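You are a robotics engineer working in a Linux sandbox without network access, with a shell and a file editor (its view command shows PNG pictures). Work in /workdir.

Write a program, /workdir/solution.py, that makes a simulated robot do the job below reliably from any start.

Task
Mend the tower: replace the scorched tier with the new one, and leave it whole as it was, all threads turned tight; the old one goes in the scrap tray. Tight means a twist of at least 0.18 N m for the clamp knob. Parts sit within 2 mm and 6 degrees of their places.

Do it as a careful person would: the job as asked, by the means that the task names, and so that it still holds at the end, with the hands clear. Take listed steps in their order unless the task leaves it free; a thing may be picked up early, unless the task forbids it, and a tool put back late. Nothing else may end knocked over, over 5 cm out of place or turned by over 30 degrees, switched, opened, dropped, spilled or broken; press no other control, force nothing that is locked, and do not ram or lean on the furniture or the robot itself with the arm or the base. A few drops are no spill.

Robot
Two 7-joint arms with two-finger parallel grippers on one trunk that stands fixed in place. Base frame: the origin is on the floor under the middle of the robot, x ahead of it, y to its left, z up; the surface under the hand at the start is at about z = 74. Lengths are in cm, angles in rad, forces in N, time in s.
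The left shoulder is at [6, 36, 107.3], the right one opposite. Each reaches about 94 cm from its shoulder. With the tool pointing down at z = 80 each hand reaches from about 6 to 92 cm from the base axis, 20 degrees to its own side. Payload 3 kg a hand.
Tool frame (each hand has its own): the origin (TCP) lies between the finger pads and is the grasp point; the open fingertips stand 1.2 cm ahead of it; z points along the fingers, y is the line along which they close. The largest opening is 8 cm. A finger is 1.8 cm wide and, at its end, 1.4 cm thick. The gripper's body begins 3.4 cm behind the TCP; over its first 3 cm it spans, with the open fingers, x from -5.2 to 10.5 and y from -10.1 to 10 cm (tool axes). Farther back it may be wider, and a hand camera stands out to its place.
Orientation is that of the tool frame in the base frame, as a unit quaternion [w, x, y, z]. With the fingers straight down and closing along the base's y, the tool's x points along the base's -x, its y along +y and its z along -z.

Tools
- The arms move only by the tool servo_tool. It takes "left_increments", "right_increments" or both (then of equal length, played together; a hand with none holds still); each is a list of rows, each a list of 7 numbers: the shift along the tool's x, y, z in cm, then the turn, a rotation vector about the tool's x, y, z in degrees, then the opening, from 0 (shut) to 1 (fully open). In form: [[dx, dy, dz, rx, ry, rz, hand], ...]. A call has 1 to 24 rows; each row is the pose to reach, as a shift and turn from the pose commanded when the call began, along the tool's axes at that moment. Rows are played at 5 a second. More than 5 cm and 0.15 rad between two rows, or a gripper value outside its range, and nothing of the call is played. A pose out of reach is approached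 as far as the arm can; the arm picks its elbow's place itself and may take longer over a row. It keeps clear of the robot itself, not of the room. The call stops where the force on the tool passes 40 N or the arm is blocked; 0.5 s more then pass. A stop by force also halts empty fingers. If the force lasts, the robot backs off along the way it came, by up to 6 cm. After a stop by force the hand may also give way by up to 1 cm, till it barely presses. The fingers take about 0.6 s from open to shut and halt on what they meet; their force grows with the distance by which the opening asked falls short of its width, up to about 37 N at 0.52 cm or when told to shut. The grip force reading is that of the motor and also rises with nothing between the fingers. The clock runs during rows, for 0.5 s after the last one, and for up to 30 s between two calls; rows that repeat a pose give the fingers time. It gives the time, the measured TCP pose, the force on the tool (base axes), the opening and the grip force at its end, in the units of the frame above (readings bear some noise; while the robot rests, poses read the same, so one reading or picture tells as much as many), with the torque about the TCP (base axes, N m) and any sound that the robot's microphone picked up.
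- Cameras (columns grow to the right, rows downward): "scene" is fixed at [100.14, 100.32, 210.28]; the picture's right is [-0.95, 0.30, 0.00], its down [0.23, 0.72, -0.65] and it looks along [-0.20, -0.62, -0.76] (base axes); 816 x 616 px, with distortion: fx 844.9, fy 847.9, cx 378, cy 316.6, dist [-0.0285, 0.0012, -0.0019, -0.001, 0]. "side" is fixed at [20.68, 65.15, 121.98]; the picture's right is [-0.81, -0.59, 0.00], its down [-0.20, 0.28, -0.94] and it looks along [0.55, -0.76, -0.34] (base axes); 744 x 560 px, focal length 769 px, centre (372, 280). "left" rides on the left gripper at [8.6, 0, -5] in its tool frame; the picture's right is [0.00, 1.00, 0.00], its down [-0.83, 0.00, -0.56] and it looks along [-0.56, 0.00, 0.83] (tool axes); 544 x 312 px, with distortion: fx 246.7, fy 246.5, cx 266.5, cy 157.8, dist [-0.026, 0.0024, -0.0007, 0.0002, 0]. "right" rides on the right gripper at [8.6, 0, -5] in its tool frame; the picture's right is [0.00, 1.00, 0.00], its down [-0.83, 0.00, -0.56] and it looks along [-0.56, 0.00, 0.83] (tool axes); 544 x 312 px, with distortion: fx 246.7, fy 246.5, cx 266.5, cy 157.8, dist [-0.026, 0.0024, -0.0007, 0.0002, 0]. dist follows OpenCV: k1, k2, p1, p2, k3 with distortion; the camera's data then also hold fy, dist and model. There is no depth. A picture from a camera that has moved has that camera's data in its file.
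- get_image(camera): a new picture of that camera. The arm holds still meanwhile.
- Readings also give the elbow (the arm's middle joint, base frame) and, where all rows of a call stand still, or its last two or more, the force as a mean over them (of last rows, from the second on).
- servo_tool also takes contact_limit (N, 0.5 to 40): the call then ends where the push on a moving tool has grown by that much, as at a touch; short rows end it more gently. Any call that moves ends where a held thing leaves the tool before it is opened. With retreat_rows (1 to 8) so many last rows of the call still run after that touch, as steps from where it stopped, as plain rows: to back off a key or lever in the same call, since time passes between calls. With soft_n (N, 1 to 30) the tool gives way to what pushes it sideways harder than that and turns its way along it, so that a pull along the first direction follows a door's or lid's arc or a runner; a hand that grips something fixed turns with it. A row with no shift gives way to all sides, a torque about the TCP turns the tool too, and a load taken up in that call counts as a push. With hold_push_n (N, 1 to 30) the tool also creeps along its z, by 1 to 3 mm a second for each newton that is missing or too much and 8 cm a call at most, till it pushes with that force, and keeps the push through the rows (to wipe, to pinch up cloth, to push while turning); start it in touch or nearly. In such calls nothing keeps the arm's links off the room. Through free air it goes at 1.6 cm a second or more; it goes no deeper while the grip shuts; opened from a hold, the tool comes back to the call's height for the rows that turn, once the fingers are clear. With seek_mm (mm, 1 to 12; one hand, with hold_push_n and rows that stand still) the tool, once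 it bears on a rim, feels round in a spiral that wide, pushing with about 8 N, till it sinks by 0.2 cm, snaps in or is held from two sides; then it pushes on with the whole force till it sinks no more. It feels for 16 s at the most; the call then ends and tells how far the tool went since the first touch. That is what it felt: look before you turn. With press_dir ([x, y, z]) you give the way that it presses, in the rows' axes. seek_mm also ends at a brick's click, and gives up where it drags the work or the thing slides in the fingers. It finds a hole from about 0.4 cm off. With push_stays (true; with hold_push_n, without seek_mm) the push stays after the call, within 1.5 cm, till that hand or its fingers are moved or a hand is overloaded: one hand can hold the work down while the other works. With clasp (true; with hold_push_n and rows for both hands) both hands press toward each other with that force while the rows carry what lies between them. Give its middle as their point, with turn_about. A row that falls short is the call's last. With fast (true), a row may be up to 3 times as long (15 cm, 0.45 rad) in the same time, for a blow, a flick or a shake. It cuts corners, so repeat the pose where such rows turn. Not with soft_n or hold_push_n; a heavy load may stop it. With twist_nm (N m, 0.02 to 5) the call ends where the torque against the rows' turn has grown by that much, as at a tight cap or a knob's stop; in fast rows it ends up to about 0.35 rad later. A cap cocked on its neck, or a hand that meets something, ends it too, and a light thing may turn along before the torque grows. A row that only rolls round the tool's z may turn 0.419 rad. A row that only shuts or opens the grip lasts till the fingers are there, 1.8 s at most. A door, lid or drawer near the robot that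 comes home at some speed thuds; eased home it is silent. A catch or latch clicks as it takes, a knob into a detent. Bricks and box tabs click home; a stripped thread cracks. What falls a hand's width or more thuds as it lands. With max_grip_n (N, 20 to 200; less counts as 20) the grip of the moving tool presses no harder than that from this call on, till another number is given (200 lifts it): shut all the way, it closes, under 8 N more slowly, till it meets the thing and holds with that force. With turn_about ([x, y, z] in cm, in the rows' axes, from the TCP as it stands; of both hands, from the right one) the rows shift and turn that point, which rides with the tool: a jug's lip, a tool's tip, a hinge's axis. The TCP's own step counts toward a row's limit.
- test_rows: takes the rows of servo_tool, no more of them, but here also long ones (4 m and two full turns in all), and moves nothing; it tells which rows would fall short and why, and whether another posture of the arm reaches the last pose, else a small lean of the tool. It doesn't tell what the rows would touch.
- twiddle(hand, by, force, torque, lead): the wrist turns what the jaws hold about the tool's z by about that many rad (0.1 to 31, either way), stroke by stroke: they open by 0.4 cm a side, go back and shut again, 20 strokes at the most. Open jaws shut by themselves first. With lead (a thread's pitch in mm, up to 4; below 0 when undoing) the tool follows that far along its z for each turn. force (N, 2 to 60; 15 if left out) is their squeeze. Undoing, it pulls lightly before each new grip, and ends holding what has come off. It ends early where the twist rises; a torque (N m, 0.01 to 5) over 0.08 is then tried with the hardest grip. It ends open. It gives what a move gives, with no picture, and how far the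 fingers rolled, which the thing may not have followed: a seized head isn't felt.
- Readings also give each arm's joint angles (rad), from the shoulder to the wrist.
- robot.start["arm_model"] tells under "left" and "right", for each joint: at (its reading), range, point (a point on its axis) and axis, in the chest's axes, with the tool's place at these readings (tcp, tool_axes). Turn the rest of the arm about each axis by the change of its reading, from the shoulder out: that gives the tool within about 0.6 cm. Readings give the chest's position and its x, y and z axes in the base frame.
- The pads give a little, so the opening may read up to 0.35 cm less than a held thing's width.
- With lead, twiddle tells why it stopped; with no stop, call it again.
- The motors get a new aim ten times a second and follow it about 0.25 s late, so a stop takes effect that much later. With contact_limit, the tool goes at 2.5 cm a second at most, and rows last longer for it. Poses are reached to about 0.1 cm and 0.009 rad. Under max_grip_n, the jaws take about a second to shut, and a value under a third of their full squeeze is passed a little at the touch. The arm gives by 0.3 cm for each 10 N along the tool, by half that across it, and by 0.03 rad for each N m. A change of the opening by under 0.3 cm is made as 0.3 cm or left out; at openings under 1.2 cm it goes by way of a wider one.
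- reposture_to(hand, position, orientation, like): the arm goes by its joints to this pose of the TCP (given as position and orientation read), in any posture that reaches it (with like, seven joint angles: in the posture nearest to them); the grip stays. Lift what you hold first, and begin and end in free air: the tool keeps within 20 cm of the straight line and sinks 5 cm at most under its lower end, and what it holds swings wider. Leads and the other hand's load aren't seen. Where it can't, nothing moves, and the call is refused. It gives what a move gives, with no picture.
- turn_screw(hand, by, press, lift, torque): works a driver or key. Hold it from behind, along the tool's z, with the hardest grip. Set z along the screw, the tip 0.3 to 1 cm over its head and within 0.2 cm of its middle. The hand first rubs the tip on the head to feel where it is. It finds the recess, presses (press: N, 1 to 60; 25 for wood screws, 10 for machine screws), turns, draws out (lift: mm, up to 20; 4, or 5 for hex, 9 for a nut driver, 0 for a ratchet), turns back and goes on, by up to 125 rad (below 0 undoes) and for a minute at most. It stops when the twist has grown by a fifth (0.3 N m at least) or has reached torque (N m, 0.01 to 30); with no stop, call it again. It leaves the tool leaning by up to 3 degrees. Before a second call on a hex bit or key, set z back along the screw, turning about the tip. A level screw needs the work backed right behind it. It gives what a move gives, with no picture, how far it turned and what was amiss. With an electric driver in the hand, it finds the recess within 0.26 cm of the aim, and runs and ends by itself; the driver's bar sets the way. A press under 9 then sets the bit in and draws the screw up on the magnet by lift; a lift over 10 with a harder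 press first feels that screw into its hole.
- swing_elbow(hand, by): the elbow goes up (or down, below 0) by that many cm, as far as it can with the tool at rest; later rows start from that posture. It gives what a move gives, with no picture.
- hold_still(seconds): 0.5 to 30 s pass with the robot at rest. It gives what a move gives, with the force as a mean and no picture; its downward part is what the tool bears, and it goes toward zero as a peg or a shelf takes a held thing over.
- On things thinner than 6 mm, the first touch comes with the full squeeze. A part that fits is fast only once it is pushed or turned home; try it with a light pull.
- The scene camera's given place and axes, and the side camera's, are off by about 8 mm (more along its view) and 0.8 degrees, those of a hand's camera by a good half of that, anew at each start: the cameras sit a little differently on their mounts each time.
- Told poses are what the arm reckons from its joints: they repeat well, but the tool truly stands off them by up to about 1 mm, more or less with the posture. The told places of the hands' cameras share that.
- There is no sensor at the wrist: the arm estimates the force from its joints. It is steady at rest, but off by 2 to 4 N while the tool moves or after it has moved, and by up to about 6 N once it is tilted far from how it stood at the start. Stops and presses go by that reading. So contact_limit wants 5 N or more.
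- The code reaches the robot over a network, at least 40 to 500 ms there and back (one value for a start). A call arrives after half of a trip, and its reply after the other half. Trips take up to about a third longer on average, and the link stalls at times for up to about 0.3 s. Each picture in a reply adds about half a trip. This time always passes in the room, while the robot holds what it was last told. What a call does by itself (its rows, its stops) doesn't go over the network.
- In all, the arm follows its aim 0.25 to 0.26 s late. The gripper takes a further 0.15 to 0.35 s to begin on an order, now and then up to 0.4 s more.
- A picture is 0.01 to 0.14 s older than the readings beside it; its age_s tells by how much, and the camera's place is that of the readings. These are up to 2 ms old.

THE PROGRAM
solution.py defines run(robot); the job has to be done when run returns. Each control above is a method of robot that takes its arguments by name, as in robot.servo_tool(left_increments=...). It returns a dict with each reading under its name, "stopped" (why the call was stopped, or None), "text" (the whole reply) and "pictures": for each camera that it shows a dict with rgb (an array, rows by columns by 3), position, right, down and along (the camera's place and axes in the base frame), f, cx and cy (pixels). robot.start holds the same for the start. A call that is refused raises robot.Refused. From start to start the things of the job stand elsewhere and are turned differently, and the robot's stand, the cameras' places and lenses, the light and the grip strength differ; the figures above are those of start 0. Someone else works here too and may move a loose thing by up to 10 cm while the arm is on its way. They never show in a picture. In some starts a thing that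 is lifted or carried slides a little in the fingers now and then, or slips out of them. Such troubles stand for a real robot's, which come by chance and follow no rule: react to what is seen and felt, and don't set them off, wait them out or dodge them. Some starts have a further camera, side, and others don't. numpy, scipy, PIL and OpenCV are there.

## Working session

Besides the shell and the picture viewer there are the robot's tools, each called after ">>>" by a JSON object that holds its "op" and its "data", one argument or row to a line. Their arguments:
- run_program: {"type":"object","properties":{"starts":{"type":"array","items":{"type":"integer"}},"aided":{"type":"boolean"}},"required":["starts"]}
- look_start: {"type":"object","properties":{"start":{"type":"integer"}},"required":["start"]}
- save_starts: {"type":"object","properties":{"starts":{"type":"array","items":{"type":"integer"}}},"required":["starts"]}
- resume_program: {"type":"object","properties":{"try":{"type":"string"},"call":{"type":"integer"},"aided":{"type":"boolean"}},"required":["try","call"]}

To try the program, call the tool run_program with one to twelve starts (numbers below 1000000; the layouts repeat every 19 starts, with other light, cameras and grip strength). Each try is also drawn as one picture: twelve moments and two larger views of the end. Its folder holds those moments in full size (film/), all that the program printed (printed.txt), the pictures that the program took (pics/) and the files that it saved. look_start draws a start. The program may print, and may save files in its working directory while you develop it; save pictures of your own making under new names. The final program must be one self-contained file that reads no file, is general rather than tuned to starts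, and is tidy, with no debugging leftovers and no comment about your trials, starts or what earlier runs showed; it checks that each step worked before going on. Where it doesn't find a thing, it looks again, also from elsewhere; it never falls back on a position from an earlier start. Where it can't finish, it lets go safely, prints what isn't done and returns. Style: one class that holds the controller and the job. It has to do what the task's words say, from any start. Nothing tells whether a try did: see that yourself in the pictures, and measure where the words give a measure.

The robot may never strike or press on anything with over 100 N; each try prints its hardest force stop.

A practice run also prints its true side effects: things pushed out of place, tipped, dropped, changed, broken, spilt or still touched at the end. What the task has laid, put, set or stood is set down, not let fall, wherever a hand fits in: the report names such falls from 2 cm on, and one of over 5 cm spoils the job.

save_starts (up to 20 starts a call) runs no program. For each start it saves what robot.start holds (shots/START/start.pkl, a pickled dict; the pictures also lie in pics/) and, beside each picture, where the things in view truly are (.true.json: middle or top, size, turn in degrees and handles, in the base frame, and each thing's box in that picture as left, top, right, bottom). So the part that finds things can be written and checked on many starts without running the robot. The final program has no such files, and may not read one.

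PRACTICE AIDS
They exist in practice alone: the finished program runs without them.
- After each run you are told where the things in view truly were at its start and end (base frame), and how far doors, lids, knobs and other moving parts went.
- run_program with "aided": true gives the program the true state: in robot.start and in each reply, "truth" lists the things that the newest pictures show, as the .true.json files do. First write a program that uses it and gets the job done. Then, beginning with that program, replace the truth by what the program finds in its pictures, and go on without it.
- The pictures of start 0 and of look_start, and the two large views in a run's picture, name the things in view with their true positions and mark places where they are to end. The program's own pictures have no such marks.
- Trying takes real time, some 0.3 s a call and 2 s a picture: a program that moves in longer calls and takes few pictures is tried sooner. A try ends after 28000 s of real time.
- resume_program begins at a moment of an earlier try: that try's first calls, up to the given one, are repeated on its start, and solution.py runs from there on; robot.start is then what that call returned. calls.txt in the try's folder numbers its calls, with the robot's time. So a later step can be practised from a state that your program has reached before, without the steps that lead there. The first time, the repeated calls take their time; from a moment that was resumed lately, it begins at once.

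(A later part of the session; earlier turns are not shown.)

```bash
cd /workdir; ls; cat mk_a.txt | tail -40; wc -l src/*.py
```

```text
__pycache__
build.sh
colstat.py
core.py
crop.py
devtail.py
devtail_v1.py
dims.py
dims2.py
dl.py
drift.py
dump.py
handgrid.py
hs.py
ky.py
layouts.py
lg.sh
lib.py
mk
mk.sh
mk_a.txt
mk_b.txt
mock.py
mock_v1.py
mont.py
ortho.py
ov.py
pics
pv.py
reach.py
runs
shots
sk.py
solution.py
src
src_v1
start0
t1.py
t2.py
t3.py
t4.py
t5.py
t6.py
t7.py
v
vis.py
0 1 OK  [(94, '(moved new)'), (220, '(moved charger)'), (246, '(slide)'), (313, '(slip charger)'), (343, '(slide)')] charger part has been moved. | charger part slipped out of the right hand. | The tower is mended. | robot 492 s, real 76 s, calls 268 | 
1 1 OK  [(85, '(slip knob)'), (85, '(lies tilt 180)'), (125, '(slide)'), (141, 'set down askew knob 20'), (198, 'set down askew knob 24'), (274, '(slip socket)'), (274, '(lies tilt 90)'), (380, '(slide)'), (392, '(moved lid)'), (406, '(slide)'), (461, '(moved knob)'), (481, '(slide)'), (554, '(seek 0.29)')] knob part slipped out of the left hand. | socket part slipped out of the right hand. | The tower is mended. | robot 690 s, real 91 s, calls 357 | 
2 1 OK  [(105, '(slide)'), (109, 'HIT table left'), (139, '(moved knob)'), (211, '(slip scorched)'), (211, '(lies tilt 0)'), (246, '(slide)'), (385, '(slip knob)'), (385, '(lies tilt 0)'), (422, '(slide)')] scorched part slipped out of the right hand. | knob part slipped out of the left hand. | The tower is mended. | robot 558 s, real 90 s, calls 291 | 
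3 1 OK  [(115, '(moved tray)'), (153, '(slip charger)'), (263, '(slip scorched)'), (263, '(lies tilt 0)'), (426, '(slide)')] charger part slipped out of the left hand. | scorched part slipped out of the right hand. | The tower is mended. | robot 581 s, real 92 s, calls 310 | 
4 1 OK  [(107, '(slip lid)'), (107, '(lies tilt 0)'), (133, '(moved foot)'), (200, '(moved knob)'), (248, '(slide)'), (285, '(slip new)'), (285, '(lies tilt 180)'), (380, '(slide)'), (511, '(seek 0.57)')] lid part slipped out of the left hand. | foot part is no longer where it was. | new part slipped out of the left hand. | knob part does not go down the rod. | The tower is mended. | robot 741 s, real 106 s, calls 381 | 
5 1 OK  [(84, '(slip knob)'), (84, '(lies tilt 65)'), (234, '(slide)'), (257, '(moved charger)'), (270, '(slide)'), (305, '(moved foot)'), (447, '(slide)'), (460, '(seek 0.24)')] knob part slipped out of the right hand. | The tower is mended. | robot 627 s, real 69 s, calls 294 | 
6 1 OK  [(193, '(moved charger)'), (310, '(slip charger)'), (310, '(lies tilt 180)'), (407, '(slip charger)'), (407, '(lies tilt 0)'), (444, '(moved foot)'), (487, '(slide)'), (505, '(seek 0.27)')] charger part slipped out of the left hand. | foot part is no longer where it was. | The tower is mended. | robot 656 s, real 100 s, calls 364 | 
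7 1 OK  [(106, '(slide)'), (130, '(slip charger)'), (159, '(slide)'), (161, '(slip charger)'), (161, '(lies tilt 179)'), (198, '(slide)'), (396, '(moved charger)'), (414, '(slide)')] charger part slipped out of the left hand. | The tower is mended. | robot 612 s, real 94 s, calls 329 | 
8 1 OK  [(85, '(slide)'), (106, '(moved knob)'), (125, '(slide)'), (168, '(moved charger)'), (231, '(slide)'), (313, '(slip charger)'), (313, '(lies tilt 90)'), (372, '(slip charger)'), (372, '(lies tilt 89)'), (373, 'HIT charger by right hand'), (434, '(slide)')] charger part slipped out of the left hand. | left hand did not get where it was going. | charger part slipped out of the right hand. | The tower is mended. | robot 619 s, real 100 s, calls 335 | 
9 1 OK  [(125, '(slide)'), (153, '(slip charger)'), (261, '(slide)'), (339, '(moved knob)'), (359, '(moved foot)'), (373, '(slide)'), (437, '(slip knob)'), (437, '(lies tilt 65)'), (495, 'set down askew knob 23')] charger part slipped out of the left hand. | knob part slipped out of the left hand. | The tower is mended. | robot 654 s, real 93 s, calls 362 | 
10 1 FAIL [(95, '(moved foot)'), (152, '(slip charger)'), (271, '(slide)'), (302, '(moved socket)'), (336, '(slip socket)'), (336, '(lies tilt 180)'), (370, '(slide)')] foot part has been moved. | charger part slipped out of the left hand. | socket part slipped out of the left hand. | Traceback (most recent call last): | File "<string>", line 167, in run | File "<string>", line 1474, in work | File "<string>", line 1456, in attempt | File "<string>", line 150, in step | RuntimeError: too long |  | robot 679 s, real 120 s, calls 500
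11 1 FAIL [(93, '(moved new)'), (122, '(slide)'), (148, '(slip charger)'), (148, '(lies tilt 180)'), (210, '(slide)'), (318, '(slip charger)'), (318, '(lies tilt 90)'), (359, '(slide)')] charger part slipped out of the right hand. | charger part slipped out of the left hand. | Traceback (most recent call last): | File "<string>", line 167, in run | File "<string>", line 1474, in work | File "<string>", line 1456, in attempt | File "<string>", line 150, in step | RuntimeError: too long |  | robot 603 s, real 106 s, calls 489
12 1 OK  [(115, '(moved tray)'), (344, '(slip lid)'), (344, '(lies tilt 180)'), (391, '(slide)'), (399, 'HIT table left'), (414, '(slide)'), (425, 'HIT table left'), (438, '(slide)'), (481, '(seek 0.29)')] lid part slipped out of the left hand. | The tower is mended. | robot 599 s, real 88 s, calls 335 | 
13 1 OK  [(139, '(slip charger)'), (139, '(lies tilt 90)'), (168, '(slip charger)'), (168, '(lies tilt 0)'), (212, '(moved knob)'), (359, '(moved foot)')] charger part slipped out of the left hand. | The tower is mended. | robot 492 s, real 88 s, calls 271 | 
14 1 OK  [(8, '(moved new)'), (261, '(slide)'), (287, '(moved lid)'), (287, '(slip new)'), (287, '(lies tilt 90)'), (370, '(slide)'), (478, '(slip charger)'), (478, '(lies tilt 90)'), (517, 'HIT table right'), (574, '(slide)')] new part slipped out of the right hand. | charger part slipped out of the right hand. | The tower is mended. | robot 722 s, real 97 s, calls 390 | 
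15 1 OK  [(127, '(slip charger)'), (127, '(lies tilt 90)'), (180, '(slide)'), (183, '(slip charger)'), (183, '(lies tilt 0)'), (301, '(slide)'), (411, '(moved foot)')] charger part slipped out of the left hand. | charger part slipped out of the right hand. | The tower is mended. | robot 539 s, real 87 s, calls 284 | 
16 1 OK  [(86, '(moved foot)'), (86, '(slip knob)'), (86, '(lies tilt 0)'), (171, '(slide)'), (213, '(slip socket)'), (213, '(lies tilt 90)'), (308, '(slide)'), (487, '(seek 0.18)')] knob part slipped out of the left hand. | foot part is no longer where it was. | socket part slipped out of the right hand. | The tower is mended. | robot 597 s, real 102 s, calls 305 | 
17 1 OK  [(85, '(slide)'), (220, '(slip scorched)'), (220, '(lies tilt 0)'), (275, '(moved new)'), (373, '(moved foot)'), (373, '(slip lid)'), (373, '(lies tilt 0)'), (414, '(slide)'), (493, '(seek 0.18)')] scorched part slipped out of the right hand. | new part has been moved. | lid part slipped out of the right hand. | The tower is mended. | robot 613 s, real 103 s, calls 346 | 
18 1 OK  [(246, '(slide)'), (350, '(slip charger)'), (350, '(lies tilt 0)'), (401, '(moved lid)'), (444, '(slide)')] charger part slipped out of the right hand. | lid part has been moved. | The tower is mended. | robot 564 s, real 78 s, calls 292 | 
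  229 src/a_geom.py
  197 src/b_eye.py
  289 src/c_plan.py
  766 src/d_job.py
 1481 total
```

```bash
cd /workdir; cat src/a_geom.py src/b_eye.py
```

```text
"""Mend the socket tower: swap the scorched tier for the new one and clamp the tower again.

Lengths are in cm. A hand's stance is (x, y, z, heading, pitch), the angles in degrees: the
fingers point along the heading, pitched down from level, and close along a level line.
"""
from functools import lru_cache
from itertools import product
from types import SimpleNamespace

import cv2
import numpy as np
from scipy import ndimage
from scipy.spatial import ConvexHull
from scipy.spatial.transform import Rotation

TABLE = 74.0
UP = np.array([0.0, 0.0, 1.0])
GRID = np.stack(np.meshgrid(np.arange(36.0, 96), np.arange(-42.0, 40), TABLE, indexing="ij"), -1)[:, :, 0]

# How far each part raises the one that sits on it.
RISE = {"foot": 2.0, "scorched": 3.6, "new": 3.6, "socket": 3.6, "charger": 2.4, "lid": 1.3,
        "knob": 2.4, "tray": 2.2, "leaflet": 26.5}
MENDED = ("foot", "new", "socket", "charger", "lid", "knob")
ROD_TIP = 14.0
THREAD = 0.6
BOSS = 0.5
TRAY_FLOOR = 0.4

MAT, ORANGE, BLUE, GREY, DARK, WHITE, GOLD, BLACK, RED, BURNT, PRINT, UNKNOWN = range(12)


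def frame(position=(0, 0, 0), turn=(0, 0, 0)):
    """A 4 x 4 pose from a position and a rotation vector in degrees."""
    pose = np.eye(4)
    pose[:3, :3] = Rotation.from_rotvec(turn, degrees=True).as_matrix()
    pose[:3, 3] = position
    return pose


def apply(pose, points):
    return points @ pose[:3, :3].T + pose[:3, 3]


def unit(vectors):
    return vectors / np.maximum(np.linalg.norm(vectors, axis=-1, keepdims=True), 1e-9)


def height_of(parts):
    return sum(RISE[name] for name in parts)


def outline(half, radius, z=0.0):
    """The corners of a level, rounded rectangle."""
    angles = (np.arange(4)[:, None] + np.linspace(0, 1, 5)) * np.pi / 2
    centres = np.array([[1, 1], [-1, 1], [-1, -1], [1, -1]]) * (np.asarray(half) - radius)
    xy = centres[:, None] + radius * np.stack([np.cos(angles), np.sin(angles)], -1)
    return np.c_[xy.reshape(-1, 2), np.full(20, z)]


def prism(half, radius, low, high, chamfer=0.0):
    return np.r_[outline(half, radius, low), outline(half, radius, high - chamfer),
                 outline(np.asarray(half) - chamfer, radius - chamfer, high)]


def box(xs, ys, zs):
    return np.array(list(product(xs, ys, zs)), float)


def shapes_of(name):
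    """A part's convex solids (corners, paint) and flat marks (pose, half size, radius, paint)."""
    rise = RISE[name]
    if name == "tray":
        return [(np.r_[outline((7.2, 5.7), 1.1), outline((7.5, 6.0), 1.4, rise)], RED)], []
    if name == "leaflet":
        sheet = np.r_[box((0, 0.3), (-21, 21), [0]), box((14.2, 14.5), (-21, 21), [rise])]
        return [(sheet, PRINT), (box((0.3, 19.3), (-21, 21), (0, 0.1)), UNKNOWN)], []
    if name == "knob":
        return [(prism(0.92, 0.92, 0, 1.25), WHITE), (prism(1.48, 1.48, 1.25, rise, 0.2), WHITE)], []
    if name == "lid":
        rim = prism(2.67, 0.7, 0, BOSS)
        walls = [(rim[rim @ way > 1.96], DARK) for way in np.r_[np.eye(3)[:2], -np.eye(3)[:2]]]
        holes = [(frame(rise * UP), 0.55, 0.55, BLACK), (frame(BOSS * UP, (180, 0, 0)), 0.34, 0.34, BLACK)]
        return [(prism(2.67, 0.7, BOSS, rise, 0.27), DARK), *walls], holes
    boss = (prism(1.91, 0.4, rise, rise + BOSS, 0.1), DARK)
    if name == "foot":
        return [(prism(6.0, 1.95, 0, 1.5, 0.3), DARK), (prism(2.7, 0.7, 1.5, rise, 0.1), DARK), boss,
                (prism(0.3, 0.3, rise, ROD_TIP), UNKNOWN)], []
    top = frame((rise + BOSS) * UP)
    marks = [(top, 0.52, 0.52, BLACK)]
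    for quarter in range(4):
        side = frame(turn=90 * quarter * UP)
        face = side @ frame((2.7, 0, 0), (0, 90, 0))
        marks.append((side @ top @ frame((1.19, 0, 0)), 0.23, 0.23, GOLD))
        if name == "charger":
            marks += [(face @ frame((-1.08, y, 0)), (0.23, 0.6), 0.05, BLUE) for y in (-0.89, 0.89)]
        else:
            marks.append((face @ frame((-1.72, 0, 0)), (1.37, 1.65), 0.5, BURNT if name == "scorched" else WHITE))
    paint = {"socket": BLUE, "charger": GREY}.get(name, ORANGE)
    return [(prism(2.7, 0.7, 0, rise, 0.1), paint), boss], marks


def spread(start, end, spacing):
    """Points spread evenly along a line, none at its ends."""
    count = max(1, round(np.linalg.norm(end - start) / spacing))
    return start + (np.arange(count)[:, None] + 0.5) / count * (end - start)


def make_model(solids, marks=(), tolerance=0.06):
    """What the eye needs of a shape: its faces' planes, points on its edges and on its skin."""
    model = SimpleNamespace(solids=[], marks=[], pieces=[corners for corners, _ in solids], tolerance=tolerance)
    model.corners = np.vstack(model.pieces)
    edges, triangles, normals, owners = [], [], [], []

    for corners, paint in solids:
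        hull = ConvexHull(corners)
        centre = (corners.min(0) + corners.max(0)) / 2
        model.solids.append((np.unique(hull.equations.round(5), axis=0), paint, centre,
                             np.linalg.norm(corners - centre, axis=1).max()))
        for i, (simplex, neighbours) in enumerate(zip(hull.simplices, hull.neighbors)):
            triangles.append(corners[simplex])
            normals.append(hull.equations[i, :3])
            owners.append(shaded(paint, hull.equations[i, 2]))
            for k, j in enumerate(neighbours):
                if j > i and hull.equations[i, :3] @ hull.equations[j, :3] < 0.999:
                    start, end = corners[np.delete(simplex, k)]
                    edges += [np.r_[point, unit(end - start), hull.equations[[i, j], :3].ravel()]
                              for point in spread(start, end, 0.35)]
    for pose, half, radius, paint in marks:
        core, rim = np.r_[np.broadcast_to(half, 2) - radius, 0], outline(half, radius)[np.arange(20) % 5 % 2 == 0]
        model.marks.append((np.linalg.inv(pose), core[:2], radius, paint))
        for start, end in zip(rim, np.roll(rim, 1, 0)):
            for point in spread(start, end, 0.35) if np.linalg.norm(end - start) > 1e-6 else ():
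                inner = np.clip(point, -core, core)
                edges.append(np.r_[apply(pose, inner + radius * unit(point - inner)),
                                   pose[:3, :3] @ unit(end - start), pose[:3, 2], -pose[:3, 2]])
    model.edges = np.array(edges)

    rng, triangles = np.random.default_rng(0), np.array(triangles)
    area = np.linalg.norm(np.cross(*(triangles[:, 1:] - triangles[:, :1]).transpose(1, 0, 2)), axis=1)
    picks = rng.choice(len(area), 1200, p=area / area.sum())
    points = np.einsum("nk,nkd->nd", rng.dirichlet(np.ones(3), len(picks)), triangles[picks])
    normals, paints = np.array(normals)[picks], paint_marks(model, points, np.array(owners)[picks])
    bare = paints != UNKNOWN
    for planes, *_ in model.solids:
        bare &= ((points + 0.05 * normals) @ planes[:, :3].T + planes[:, 3]).max(1) > 0
    model.skin = points[bare], normals[bare], paints[bare]
    model.centre = (model.corners.min(0) + model.corners.max(0)) / 2
    return model


def shaded(paint, upward):
    """The steep faces of dark parts look black."""
    return np.where((paint == DARK) & (np.abs(upward) < 0.5), BLACK, paint)


def paint_marks(model, points, paints):
    for inverse, core, radius, paint in model.marks:
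        local = apply(inverse, points)
        outside = np.linalg.norm(np.maximum(np.abs(local[:, :2]) - core, 0), axis=1)
        paints = np.where((np.abs(local[:, 2]) < 0.02) & (outside < radius), paint, paints)
    return paints


@lru_cache(maxsize=None)
def model_of(*parts):
    """The model of these parts, stacked from the bottom up."""
    solids, marks, level = [], [], 0.0
    for name in parts:
        own_solids, own_marks = shapes_of(name)
        solids += [(corners + level * UP, paint) for corners, paint in own_solids]
        marks += [(frame(level * UP) @ pose, *rest) for pose, *rest in own_marks]
        level += RISE[name]
    return make_model(solids, marks, {"tray": 0.18, "knob": 0.1, "lid": 0.1}.get(parts[0], 0.06))


def resting(model, tilt):
    """The model's pose when it lies on the origin, tipped by the tilt toward x."""
    pose = frame(turn=(0, tilt, 0)) @ frame(-model.centre)
    pose[2, 3] -= apply(pose, model.corners)[:, 2].min()
    return pose


@lru_cache(maxsize=None)
def finger_model():
    """The finger on the tool's +y side, with its pad at y = 0."""
    shank = np.r_[box((-1.1, 1.1), (0.5, 1.6), [-0.3]), box((-1.2, 1.2), (0.6, 2.9), [-3.4])]
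    return make_model([(box((-1.0, 1.0), (0.0, 1.55), (-0.8, 1.3)), UNKNOWN), (shank, UNKNOWN)])


def cast(scene, origin, rays):
    """How far each ray goes among the (model, pose) pairs, and the paint that it meets."""
    depths, paints = np.full(len(rays), np.inf), np.full(len(rays), MAT)
    for model, pose in scene:
        start, ways = apply(np.linalg.inv(pose), origin), rays @ pose[:3, :3]
        met = np.zeros(len(rays), bool)
        for planes, paint, centre, radius in model.solids:
            near = np.flatnonzero(np.linalg.norm(np.cross(ways, centre - start), axis=1) < radius)
            slope = ways[near] @ planes[:, :3].T + 1e-12
            reach = -(planes[:, :3] @ start + planes[:, 3]) / slope
            entries = np.where(slope < 0, reach, -np.inf)
            enter, leave = entries.max(1), np.where(slope > 0, reach, np.inf).min(1)
            hit = (enter > 0) & (enter < leave) & (enter < depths[near])
            depths[near[hit]], met[near[hit]] = enter[hit], True
            paints[near[hit]] = shaded(paint, planes[entries[hit].argmax(1), :3] @ pose[2, :3])
        paints[met] = paint_marks(model, start + ways[met] * depths[met, None], paints[met])
    return depths, paints


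def project(view, points):
    """Pixels of points in the base frame; far outside the picture for those behind the lens."""
    local = (points - view.pose[:3, 3]) @ view.pose[:3, :3]
    depth = np.maximum(local[..., 2], 1e-3)
    x, y = np.clip(local[..., 0] / depth, -2, 2), np.clip(local[..., 1] / depth, -2, 2)
    k1, k2, p1, p2, k3 = view.dist
    r = x * x + y * y
    gain = 1 + r * (k1 + r * (k2 + r * k3))
    return view.centre + view.focal * np.stack([x * gain + 2 * p1 * x * y + p2 * (r + 2 * x * x),
                                                y * gain + 2 * p2 * x * y + p1 * (r + 2 * y * y)], -1)


def rays_through(view, pixels):
    flat = cv2.undistortPoints(((pixels - view.centre) / view.focal)[:, None], np.eye(3), view.dist)
    return unit(np.c_[flat[:, 0], np.ones(len(flat))]) @ view.pose[:3, :3].T


def sample(image, pixels):
    """The image at these pixels, a two-dimensional array of them."""
    return cv2.remap(image, pixels.astype(np.float32), None, cv2.INTER_LINEAR,
                     borderMode=cv2.BORDER_REPLICATE)


# Each paint's brightness, redness and blueness against the mat's, and how much they vary.
TONES = np.array([[0.00, 0.03, 0.01, 0.50, 0.12, 0.06],
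                  [0.15, 1.05, -0.55, 0.55, 0.25, 0.35],
                  [0.15, -0.15, 0.55, 0.50, 0.35, 0.17],
                  [0.35, 0.38, 0.15, 0.35, 0.09, 0.08],
                  [-0.25, 0.42, 0.15, 0.35, 0.09, 0.07],
                  [0.75, 0.43, 0.10, 0.35, 0.08, 0.08],
                  [0.55, 0.52, -0.35, 0.35, 0.12, 0.25],
                  [-0.90, 0.45, 0.12, 0.60, 0.20, 0.15],
                  [0.00, 1.45, 0.04, 0.45, 0.22, 0.10],
                  [0.00, 0.55, -0.05, 0.90, 0.18, 0.22],
                  [0.65, 0.45, 0.08, 0.70, 0.10, 0.10]], np.float32)
# How far a pose may be off along and about its axes: of a thing that lies flat, anyhow, or in the fingers.
RESTING = (5.0, 5.0, 0.01, 0.03, 0.03, 30.0)
LEANING = (5.0, 5.0, 0.8, 15.0, 15.0, 30.0)
HELD = (0.6, 0.1, 0.6, 2.0, 6.0, 2.0)


def make_view(picture, mount, doubt, blinds):
    """A picture with its camera, corrected by the mount's error, and how like each paint it is."""
    told = frame(picture["position"])
    told[:3, :3] = Rotation.from_matrix(np.c_[picture["right"], picture["down"], picture["along"]]).as_matrix()
    rgb = picture["rgb"].astype(np.float32)
    view = SimpleNamespace(pose=told @ mount, doubt=doubt, blinds=blinds, rgb=rgb, size=np.array(rgb.shape[1::-1]),
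                           dist=np.array(picture.get("dist", np.zeros(5)), float),
                           centre=np.array([picture["cx"], picture["cy"]]),
                           focal=np.array([picture["f"], picture.get("fy", picture["f"])]))
    logs = np.log(cv2.GaussianBlur(rgb, (0, 0), 0.6) + 10)
    tone = np.dstack([logs.mean(2), logs[..., 0] - logs[..., 1], logs[..., 2] - logs[..., 1]])
    green = (tone[..., 1] < min(np.percentile(tone[..., 1], 10) + 0.28, -0.15)) & (tone[..., 2] < 0)
    probes = project(view, GRID[::4, ::4].reshape(-1, 3))
    columns, rows = probes[in_picture(view, probes)].astype(int).T
    mat = tone[rows, columns][green[rows, columns]]
    tone -= np.median(mat if len(mat) > 8 else tone[green] if green.any() else tone[0], axis=0)
    distance = (((tone[:, :, None] - TONES[:, :3]) / TONES[:, 3:]) ** 2).sum(3)
    view.like = np.ascontiguousarray(1 / (1 + (distance / 5) ** 2).transpose(2, 0, 1))
    return view


def in_picture(view, pixels, border=2):
    return ((pixels > border) & (pixels < view.size - 1 - border)).all(-1)


def visible_edges(view, model, pose, others):
    """The model's edge points between two paints, their normals in the picture and those paints."""
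    eye, turn = view.pose[:3, 3], pose[:3, :3].T
    points = apply(pose, model.edges[:, :3])
    pixels = project(view, points)
    facing = np.einsum("nkd,nd->nk", model.edges[:, 6:].reshape(-1, 2, 3) @ turn, points - eye)
    keep = np.flatnonzero(in_picture(view, pixels, 4) & (facing.min(1) < 0))
    if not len(keep):
        return np.zeros((0, 3)), np.zeros((0, 2)), np.zeros((0, 2), int)
    points, pixels = points[keep], pixels[keep]
    normals = unit(project(view, points + 0.01 * model.edges[keep, 3:6] @ turn) - pixels)[:, ::-1] * (1, -1)
    beside = pixels[:, None] + np.array([-2.0, -0.1, 0.1, 2.0])[:, None] * normals[:, None]
    depths, paints = cast([(model, pose), *others, *view.blinds], eye, rays_through(view, beside.reshape(-1, 2)))
    depths, paints = depths.reshape(-1, 4), paints.reshape(-1, 4)
    good = ((paints[:, 0] == paints[:, 1]) & (paints[:, 1] != paints[:, 2]) & (paints[:, 2] == paints[:, 3])
            & (paints != UNKNOWN).all(1)
            & (np.abs(depths[:, 1:3].min(1) - np.linalg.norm(points - eye, axis=1)) < 0.25))
    return model.edges[keep[good], :3], normals[good], paints[good, 1:3]


def match_edges(view, pixels, normals, paints, reach):
    """How far along its normal each edge lies in the picture, and how well the paints fit there."""
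    steps = np.arange(-reach - 2.5, reach + 2.6, 0.5)
    lines = pixels[:, None] + steps[:, None] * normals[:, None]
    tangents = normals[:, None, ::-1] * (1, -1)
    colours = sum(sample(view.rgb, lines + k * tangents) for k in (-1, 0, 1)) / 3
    slope = np.linalg.norm(ndimage.gaussian_filter1d(colours, 1.4, axis=1, order=1), axis=2)
    like, rows = np.array([sample(layer, lines) for layer in view.like]), np.arange(len(pixels))
    fitting = np.sqrt(like[paints[:, 0], rows, :-10] * like[paints[:, 1], rows, 10:])
    before, here, after = slope[:, 4:-6], slope[:, 5:-5], slope[:, 6:-4]
    worth = fitting * here / (here + 4) * (here >= before) * (here > after)
    best = np.argmax(worth / (1 + (steps[5:-5] / reach) ** 2), axis=1)
    shift = (before - after) / np.minimum(2 * (before + after - 2 * here), -1e-6)
    return steps[5 + best] + 0.5 * np.clip(shift[rows, best], -0.5, 0.5), worth[rows, best]


def fit(views, model, pose, others=(), slack=RESTING, axes=np.eye(3)):
    """Pull the model's edges onto those in one camera's views.

    Gives the pose and its likely error, the error of the camera's mount, the number of edge points
    in sight and the share of them that the pictures bear out.
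    """
    leeway = np.r_[slack, np.full(6, views[0].doubt)]
    pivot = frame(apply(pose, model.centre))
    pivot[:3, :3] = axes
    local, change = np.linalg.inv(pivot) @ pose, np.zeros(12)
    distance = np.linalg.norm(pivot[:3, 3] - views[0].pose[:3, 3])
    span, tolerance = np.multiply((0.7 + 3 * views[0].doubt, model.tolerance), views[0].focal[0] / distance)

    def moved(by):
        mount = frame(by[6:9], by[9:])
        return (pivot @ frame(by[:3], by[3:6]) @ local, mount,
                [SimpleNamespace(**{**vars(view), "pose": view.pose @ mount}) for view in views])

    def positions(by):
        place, _, cameras = moved(by)
        return np.concatenate([(project(view, apply(place, points)) * normals).sum(1)
                               for view, (points, normals, _) in zip(cameras, edges)])

    for reach in np.geomspace(np.clip(span, 6, 40), max(2, 1.3 * tolerance), 5).round():
        place, mount, cameras = moved(change)
        edges = [visible_edges(view, model, place, others) for view in cameras]
        found = [match_edges(view, project(view, apply(place, points)), normals, paints, reach)
                 for view, (points, normals, paints) in zip(cameras, edges) if len(points)]
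        if not found:
            return SimpleNamespace(pose=pose, slack=slack, error=np.inf, mount=np.eye(4), count=0, support=0.0)
        misses, worth = np.concatenate(found, axis=1)
        start = positions(change)
        slopes = np.array([positions(change + nudge) - start for nudge in 1e-3 * np.eye(12)]).T * 1e3
        step = np.zeros(12)
        for scale in np.linspace(reach / 2, reach / 4, 5):
            weights = worth / (1 + ((misses - slopes @ step) / scale) ** 2) ** 2 / max(1, reach / 6) ** 2
            covariance = np.linalg.inv((slopes.T * weights) @ slopes + np.diag(leeway ** -2))
            step = covariance @ ((slopes.T * weights) @ misses - change / leeway ** 2)
        change += step
    place, mount, _ = moved(change)
    borne = (np.abs(misses - slopes @ step) < max(1.0, tolerance)) & (worth > 0.15)
    error = 2 * np.sqrt(covariance[0, 0] + covariance[1, 1]) + 0.002 * distance
    return SimpleNamespace(pose=place, slack=slack, error=error, mount=mount, count=len(borne), support=borne.mean())


def halo(corners):
    """Points just outside a shape, with the side from which the mat is seen at each of them."""
    angles = np.radians(np.arange(0, 360, 15))
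    ways, points, normals = np.c_[np.cos(angles), np.sin(angles), 0 * angles], [], []
    for level, outward in ((corners[:, 2].min(), 1), (corners[:, 2].max(), -1)):
        rim = corners[np.abs(corners[:, 2] - level) < 1.0]
        centre = np.r_[rim[:, :2].mean(0), level]
        spans = (((rim - centre) @ ways.T).max(0) + 0.7) / np.maximum(ways @ ways.T, 1e-6)
        points.append(centre + ways * spans.min(1)[:, None])
        normals.append(outward * ways + 0.3 * UP)
    return np.vstack(points), np.vstack(normals)


def likeness(view, layers, clear, model, pose, places):
    """How well the paints fit the model, posed so and shifted to each place, with mat round it."""
    points, normals, paints = (values[:200] for values in model.skin)
    ring, sides = halo(apply(pose, model.corners))
    spots = places[:, None] + np.r_[apply(pose, points), ring]
    pixels = project(view, spots)
    facing = np.maximum((unit(view.pose[:3, 3] - spots) * np.r_[normals @ pose[:3, :3].T, sides]).sum(2), 0)
    seen = in_picture(view, pixels) * sample(clear, pixels) * facing
    paints, scores, total = np.r_[paints, np.full(len(ring), MAT)], 0.0, 0.0
    for paint in np.unique(paints):
        own = paints == paint
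        weight = seen[:, own].sum(1) + 1e-6
        like = (sample(layers[paint], pixels[:, own]) * seen[:, own]).sum(1) / weight
        scores += np.sqrt(weight) * np.log((like + 0.05) / 0.4)
        total += np.sqrt(facing[:, own].sum(1))
    return scores / total


def unexplained(view, scene):
    """A mask of the picture, 0 where the hand or a thing of the scene is seen."""
    rows, columns = np.mgrid[1:view.size[1]:3, 1:view.size[0]:3]
    rays = rays_through(view, np.c_[columns.ravel(), rows.ravel()])
    hidden = np.isfinite(cast(view.blinds, view.pose[:3, 3], rays)[0])
    paints = cast(scene, view.pose[:3, 3], rays)[1]
    like = view.like[np.minimum(paints, PRINT), rows.ravel(), columns.ravel()]
    known = hidden | (paints >= PRINT) | ((paints != MAT) & (like > 0.2))
    return cv2.resize(np.float32(~known).reshape(rows.shape), tuple(view.size), interpolation=cv2.INTER_NEAREST)


def likely_poses(view, clear, model, poses, places, count=3):
    """The likeliest of these poses of the model, each shifted to any of these places."""
    places = places[in_picture(view, project(view, places + apply(poses[0], model.centre)), -10)]
    if not len(places):
        return []
    size = int(np.clip(200 / (view.pose[2, 3] - TABLE), 3, 13)) | 1
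    soft = [cv2.blur(layer, (3, 3)) for layer in view.like]
    wide = [cv2.dilate(layer, np.ones((size, size))) for layer in soft]
    wide[MAT], wide[RED], wide[PRINT] = soft[MAT], soft[RED], soft[PRINT]
    scores = np.max([likeness(view, wide, clear, model, pose, places) for pose in poses[::3]], axis=0)
    nearby, found = box(np.linspace(-1.2, 1.2, 7), np.linspace(-1.2, 1.2, 7), [0]), []
    while len(found) < count and scores.max() > 0:
        place = places[scores.argmax()]
        scores[np.linalg.norm(places - place, axis=1) < 3] = -1
        fine = np.array([likeness(view, soft, clear, model, pose, place + nearby) for pose in poses])
        k, spot = np.unravel_index(fine.argmax(), fine.shape)
        found.append(frame(place + nearby[spot]) @ poses[k])
    return found


def trusted(found, least=40):
    return found.count >= least and found.support >= 0.68


def merit(found):
    """How much speaks for a fit; a pose that is flat and upright needs less."""
    upright = found.pose[2, 2]
    doubt = (found.slack is LEANING) * (0.2 if upright > 0.995 else 0.08) + 0.03 * (upright < 0.9)
    return (found.support - 0.5 - doubt) * np.sqrt(found.count)
```

```bash
cd /workdir; cat src/c_plan.py
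```

```text
CELL, MAP_CORNER, MAP_SHAPE = 0.5, np.array([-10.0, -70.0]), (280, 280)
SPOTS = box(np.arange(46.0, 82, 3), np.arange(-33.0, 34, 3), [TABLE])
HEADINGS = np.arange(0.0, 360, 15)
ELBOW_LIMIT = -39.0
# The range of pitches at which the hand clears the table, with the tool this high above it.
FLATTEST, STEEPEST, LOWEST = 36.0, 125.0, 1.8
# The outline of the open hand, its camera and the wrist, in the tool's frame.
HAND = np.vstack([box((-1, 1), (-5.5, 5.5), [1.3]), box([0], (-6.5, 6.5), [-1.8]), box([0], [0], [-3.4]),
                  box((-1.9, 1.9), np.linspace(-10, 10, 7), (-3.4, -7, -10.5)),
                  box([-5.2], (-1.6, 1.6), (-4.4, -8.2)), box([9.6], (-1.2, 1.2), [-4.9]),
                  box([11.2], (-1.2, 1.2), [-6.9]), box([6], [0], [-7]), box((-2, 2), [9], [-13]),
                  *(outline(4.6, 4.6, z)[::5] for z in (-11, -15, -19, -27)),
                  *(outline(4.6, 4.6, z)[2::5] for z in (-11, -15, -23))])


def wrap(angle, period=360):
    return (angle + period / 2) % period - period / 2


def yaw_of(pose):
    """The heading of a part's faces, whichever way up it lies."""
    axis = pose[:3, np.argmin(np.abs(pose[2, :2]) - (0.5, 0))]
    return np.degrees(np.arctan2(axis[1], axis[0]))


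def toward(headings):
    return np.stack([np.cos(np.radians(headings)), np.sin(np.radians(headings)), 0 * headings], -1)


def tilt_of(pose, heading):
    """How far a part is tipped from upright toward the heading."""
    return np.degrees(np.arctan2(toward(heading) @ pose[:3, 2], pose[2, 2]))


def pose_of(stances):
    ahead, pitch = toward(stances[..., 3]), np.radians(stances[..., 4])
    x = ahead * np.sin(pitch)[..., None] + UP * np.cos(pitch)[..., None]
    z = ahead * np.cos(pitch)[..., None] - UP * np.sin(pitch)[..., None]
    poses = np.zeros((*pitch.shape, 4, 4))
    poses[..., :3, :], poses[..., 3, 3] = np.stack([x, np.cross(z, x), z, stances[..., :3]], -1), 1
    return poses


def stance_of(pose):
    angles = np.arctan2([pose[0, 1], -pose[2, 2]], [-pose[1, 1], pose[2, 0]])
    return np.r_[pose[:3, 3], np.degrees(angles)]


def shifted(stances, back=0.0, up=0.0):
    """The stances drawn back along the fingers, and raised."""
    shift = up * UP - back * pose_of(stances)[..., :3, 2]
    return np.concatenate([stances[..., :3] + shift, stances[..., 3:]], -1)


def width_of(name):
    return 2.9 if name == "knob" else 5.37


def grasps_for(name, on_rod):
    """The grasps (pitch, height over the underside) that suit an upright part, with their drawbacks."""
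    if name == "knob":
        return {(90, 2.0): 0.0, **({} if on_rod else {(105, 2.0): 2.0, (75, 2.0): 2.0})}
    if name in ("lid", "charger"):
        height = 1.5 if name == "lid" else 2.1
        return {(90, height): 0.0, (105, height + 0.15): 2.0, (75, height + 0.15): 2.0}
    return {(30, 2.7): 0.0, (40, 2.9): 1.0, **({} if on_rod else {(90, 2.7): 0.0, (110, 2.7): 0.5, (70, 2.7): 0.5})}


def grasp_stances(grasp, points, headings):
    """The stances that hold a part, standing at each point, from each heading."""
    pitch, height = grasp
    stances = np.zeros((len(points), len(headings), 5)) + (0, 0, height, 0, pitch)
    stances[..., :3] += points[:, None] - 1.0 * (pitch < 45) * toward(headings)
    stances[..., 3] = headings
    return stances


def righting_grasps(name, pose):
    """Stances that hold a part however it lies, each with the tilt at which it can be set down and its drawback."""
    model, headings, found = model_of(name), yaw_of(pose) + HEADINGS, []
    centre, corners = apply(pose, model.centre), apply(pose, model.corners)
    across = np.abs(toward(headings + 90) @ pose[:3, :3])
    askew = np.degrees(np.arcsin(across[:, 2]) if name == "knob" else np.arccos(across[:, :2].max(1).clip(0, 1)))
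    levels = np.maximum((centre[2], corners[:, 2].max() - 0.8), corners[:, 2].min() + LOWEST)
    for k, tilt, share, level in product(np.flatnonzero(askew < askew.min() + 10), (0, 90, -90, 180),
                                         np.linspace(0, 1, 5), levels):
        swing = wrap(tilt - tilt_of(pose, headings[k]))
        if abs(swing) < 105:
            swing = np.clip(swing, FLATTEST - STEEPEST, STEEPEST - FLATTEST)
            pitch = FLATTEST - min(swing, 0) + share * (STEEPEST - FLATTEST - abs(swing))
            later_up = UP * np.cos(np.radians(swing)) - toward(headings[k]) * np.sin(np.radians(swing))
            point = np.r_[centre[:2], level]
            point += max(LOWEST - ((point - corners) @ later_up).max(), 0) * later_up
            stance = np.r_[point, headings[k], pitch]
            depth = -apply(np.linalg.inv(pose_of(stance)), corners)[:, 2].min()
            drawback = abs(tilt) / 9 + askew[k] / 5 + abs(share - 0.5) + level - levels[0]
            found.append((shifted(stance, max(depth - 2.8, 0)), tilt, drawback))
    return found


def posture(hand, poses):
    """How strained the arm is at these poses, its last joint's angle and points under its forearm."""
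    along = poses[..., :3, 2]
    wrist = flange = poses[..., :3, 3] - 20.7 * along
    for _ in range(4):
        reach, out = np.linalg.norm(wrist - hand.shoulder, axis=-1), unit(wrist - hand.shoulder)
        bow = np.arccos(np.clip((reach ** 2 + 39.3 ** 2 - 32.7 ** 2) / (2 * 39.3 * reach), -1, 1)) + 0.21
        forearm = out * np.cos(bow)[..., None] + unit(out * out[..., 2:] - UP) * np.sin(bow)[..., None]
        hinge = unit(np.cross(forearm, along))
        crank = np.cross(along, hinge)
        wrist = flange - 8.8 * crank
    bend = np.degrees(np.arccos(np.clip((forearm * along).sum(-1), -1, 1)))
    twist = np.degrees(np.arccos(np.clip((hinge * unit(np.cross(UP, out))).sum(-1), -1, 1)))
    roll = np.degrees(np.arctan2(-(crank * poses[..., :3, 1]).sum(-1), -(crank * poses[..., :3, 0]).sum(-1)))
    roll = wrap(hand.side * roll + 45) - 45
    excess = np.maximum([(reach - 63) / 8.7, (32 - reach) / 8, (bend - 110) / 45, (twist - 100) / 50,
                         (np.abs(roll + 45) - 125) / 32], 0)
    strain = np.where(excess.max(0) > 1, np.inf, 4 * (excess ** 3).sum(0) + np.clip((32 - bend) / 6, 0, 3))
    arm = wrist[..., None, :] - np.array([[0], [0], [0], [10], [20]]) * forearm[..., None, :]
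    return strain, roll, arm + np.array([[0, 0, -6.5], [5, 0, -4], [-5, 0, -4], [0, 0, -7], [0, 0, -8]])


def forward(hand, angles):
    """The tool's pose, and each joint's point and axis, at these joint angles."""
    pose, step, points, axes = np.eye(4), np.eye(4), [], []
    turns = Rotation.from_rotvec(hand.axes * (angles - hand.zero)[:, None]).as_matrix()
    for point, axis, turn in zip(hand.points, hand.axes, turns):
        points.append(apply(pose, point))
        axes.append(pose[:3, :3] @ axis)
        step[:3] = np.c_[turn, point - turn @ point]
        pose = pose @ step
    return pose @ hand.tool, np.array(points), np.array(axes)


def solve(hand, start, goal, skew=None):
    """The joint angles that reach a pose close by, as the arm would choose them or with this third angle.

    Gives None where that takes a leap, a joint to its end or the elbow toward the wall.
    """
    angles, free, elbow = start.copy(), np.ones(7), None
    if skew is not None:
        angles[2], free[2] = skew, 0
    for _ in range(8):
        pose, points, axes = forward(hand, angles)
        miss = np.r_[(goal[:3, 3] - pose[:3, 3]) / 30, Rotation.from_matrix(goal[:3, :3] @ pose[:3, :3].T).as_rotvec()]
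        elbow = points[3, 1] if elbow is None else elbow
        if np.abs(miss).max() < 0.003:
            room = [np.abs(hand.ranges - values[:, None]).min(1) for values in (start, angles)]
            sound = (np.abs(angles - start).max() < 0.5 and points[3, 1] > min(ELBOW_LIMIT, elbow - 0.01)
                     and ((angles > hand.ranges[:, 0]) & (angles < hand.ranges[:, 1])
                          & (room[1] > np.minimum(room[0] - 1e-3, 0.1))).all())
            return angles if sound else None
        slopes = np.c_[np.cross(axes, pose[:3, 3] - points) / 30, axes].T * free
        angles = angles + slopes.T @ np.linalg.solve(slopes @ slopes.T + 3e-4 * np.eye(6), miss)
    return None


def reposed(hand, angles, skew):
    """Joint angles for the same pose with the third near this skew, as far as the tool stays put on the way."""
    start, pose = angles, forward(hand, angles)[0]
    for third in np.linspace(angles[2], skew, 5)[1:]:
        better = solve(hand, angles, pose, third)
        if better is None or np.abs(forward(hand, (start + better) / 2)[0] - pose).max() > 0.7:
            break
        angles = better
    return angles


def legs(hand, stances, free=True):
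    """The stances in legs, each with the posture to take up first; none if the arm cannot follow them.

    In free air the elbow is set right whenever it has strayed, or would come to be in the way.
    """
    angles, found = hand.angles, [(None, [])]
    for pose, stance in zip(pose_of(stances), stances):
        skews = (None,) if not free else (0, None, 0.4, -0.4) if abs(angles[2]) > 0.4 else (None, 0, 0.4, -0.4)
        for skew in skews:
            before = angles if skew is None else reposed(hand, angles, skew)
            if (skew is None or abs(before[2] - angles[2]) > 0.15) and (after := solve(hand, before, pose)) is not None:
                break
        else:
            return []
        if skew is not None:
            found.append((before, []))
        found[-1][1].append(stance)
        angles = after
    return found


def middle_heading(hand, points, pitch=90):
    """The heading in the middle of those that the wrist can turn through at these points."""
    way = points[..., :2] - hand.shoulder[:2]
    return np.degrees(np.arctan2(way[..., 1], way[..., 0])) + 180 - hand.side * 0.75 * (min(pitch, 90) - 30)


def cells_of(points):
    return np.clip(((points[..., :2] - MAP_CORNER) / CELL).round().astype(np.int32), 0, np.array(MAP_SHAPE) - 1)


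def terrain(things, margin):
    """A map of how high things reach on the table, each grown by the margin."""
    heights = np.full(MAP_SHAPE, TABLE, np.float32)
    for thing in things:
        for corners in thing.model.pieces if thing.name != "leaflet" else ():
            corners, layer = apply(thing.pose, corners), np.zeros(MAP_SHAPE, np.float32)
            rim, top = cv2.convexHull(cells_of(corners)[:, ::-1].copy()), corners[:, 2].max() + margin / 2
            cv2.fillConvexPoly(layer, rim, TABLE + TRAY_FLOOR if thing.name == "tray" else top)
            cv2.polylines(layer, [rim], True, top)
            heights = np.maximum(heights, layer)
    size = 2 * round(margin / CELL) + 1
    heights = cv2.dilate(heights, cv2.getStructuringElement(cv2.MORPH_ELLIPSE, (size, size)))
    cells = np.dstack([*np.indices(MAP_SHAPE) * CELL + MAP_CORNER[:, None, None], 0 * heights])
    for thing in things:
        if thing.name == "leaflet":
            x, y, _ = apply(np.linalg.inv(thing.pose), cells).transpose(2, 0, 1) + margin - 0.8
            heights = np.maximum(heights, TABLE + np.clip(1.86 * x, 0, 28) * (y > -22 - 3 * thing.error))
    # The work place ends at a wall on the right and at the neighbour's things on the left.
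    return np.maximum(heights, np.select([cells[..., 1] < -47 + margin, cells[..., 1] > 48 - margin], [200, TABLE + 8]))


def hand_points(poses, extra=np.zeros((0, 3))):
    return np.r_[HAND, extra] @ poses[..., :3, :3].swapaxes(-1, -2) + poses[..., None, :3, 3]


def ground(heights, points):
    cells = cells_of(points)
    return heights[cells[..., 0], cells[..., 1]]


def effort(hand, stances, maps, lift=0.0):
    """What speaks against coming in along the fingers to these stances, and lifting from there."""
    poses = pose_of(stances)
    cost, _, arm = posture(hand, poses)
    cost = np.maximum(cost, posture(hand, pose_of(shifted(stances, up=lift)))[0])
    good, crowding = np.isfinite(cost), 0.0
    points = np.concatenate([hand_points(poses[good]), arm[good]], -2)
    for back in (0, 3.5, 7, 10.5):
        swept = points - back * poses[good][:, None, :3, 2]
        for heights, weight in zip(maps, (40.0, 1.5, 0.3)):
            floor = ground(heights, swept)
            crowding = np.maximum(crowding, weight * np.minimum((floor - swept[..., 2]).max(-1), 4))
    cost[good] += np.where(crowding < 30, crowding, np.inf)
    return cost


def routes(hand, start, goal, heights, load_points):
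    """Paths of stances from the start to the goal over the terrain, the best first."""
    found, carrying = [], len(load_points) > 0
    for winding, plumb, tuck in product((0, -360, 360), (0, 1, 2)[:1 if carrying else 3], (0, 9, -9)):
        change = goal - start
        change[3] = wrap(change[3]) + winding
        if abs(change[3]) > 330:
            continue
        length = np.linalg.norm(change[:2]) + 0.3 * np.abs(change[3:]).sum() + 15 * plumb + abs(tuck)
        t = np.linspace(0, 1, int(length / 1.5) + 3)
        middle, path = np.clip(np.minimum(t, 1 - t) / 0.25, 0, 1), start + t[:, None] * change
        if plumb:
            path[:, 3] = start[3] + np.clip(0.5 + plumb * (t - 0.5), 0, 1) * change[3]
            path[:, 4] += middle * (90 - path[:, 4])
        path[:, :2] += tuck * middle[:, None] * unit(hand.shoulder[:2] - path[:, :2])
        if carrying:
            path[:, 2] = min(start[2], goal[2])
        points = hand_points(pose_of(path), load_points)
        run = np.r_[0, np.linalg.norm(np.diff(points[:, :, :2], axis=0), axis=2).max(1).cumsum()]
        floor = np.maximum(ground(heights, points), TABLE + 1.5)
        if not carrying:
            floor[np.minimum(run, run[-1] - run) > 6] += 2
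            floor[np.minimum(run, run[-1] - run) > 9] = floor[np.minimum(run, run[-1] - run) > 9].clip(TABLE + 17)
        need = path[:, 2] + np.maximum((floor - points[..., 2]).max(1), 0)
        need[[0, -1]] = np.maximum(need[[0, -1]], (start[2], goal[2]))
        path[:, 2] = (ndimage.maximum_filter1d(need, 3) - 1.2 * np.abs(run[:, None] - run)).max(1)
        path = np.vstack([start, path, start + change])
        strain = posture(hand, pose_of(path[2:-2]))[0]
        if path[:, 2].max() < 140:
            found.append((length + 5 * strain.clip(0, 40).max() + 100 * np.isinf(strain).mean(), path))
    return [path for _, path in sorted(found, key=lambda item: item[0])]


def resample(path, shift, turn):
    """Stances along the path, no more than shift cm and turn degrees apart, easing in and out."""
    steps = np.diff(path, axis=0)
    sizes = np.maximum(np.linalg.norm(steps[:, :3], axis=1) / shift, np.linalg.norm(steps[:, 3:], axis=1) / turn)
    marks = np.r_[0, np.cumsum(sizes + 1e-9)]
    paces = np.ones(int(marks[-1]) + 2) if marks[-1] > 2 else np.ones(int(np.ceil(marks[-1])))
    paces[[0, -1]] = 0.5
    stops = np.cumsum(paces) / paces.sum() * marks[-1]
    return np.stack([np.interp(stops, marks, column) for column in path.T], -1)
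```

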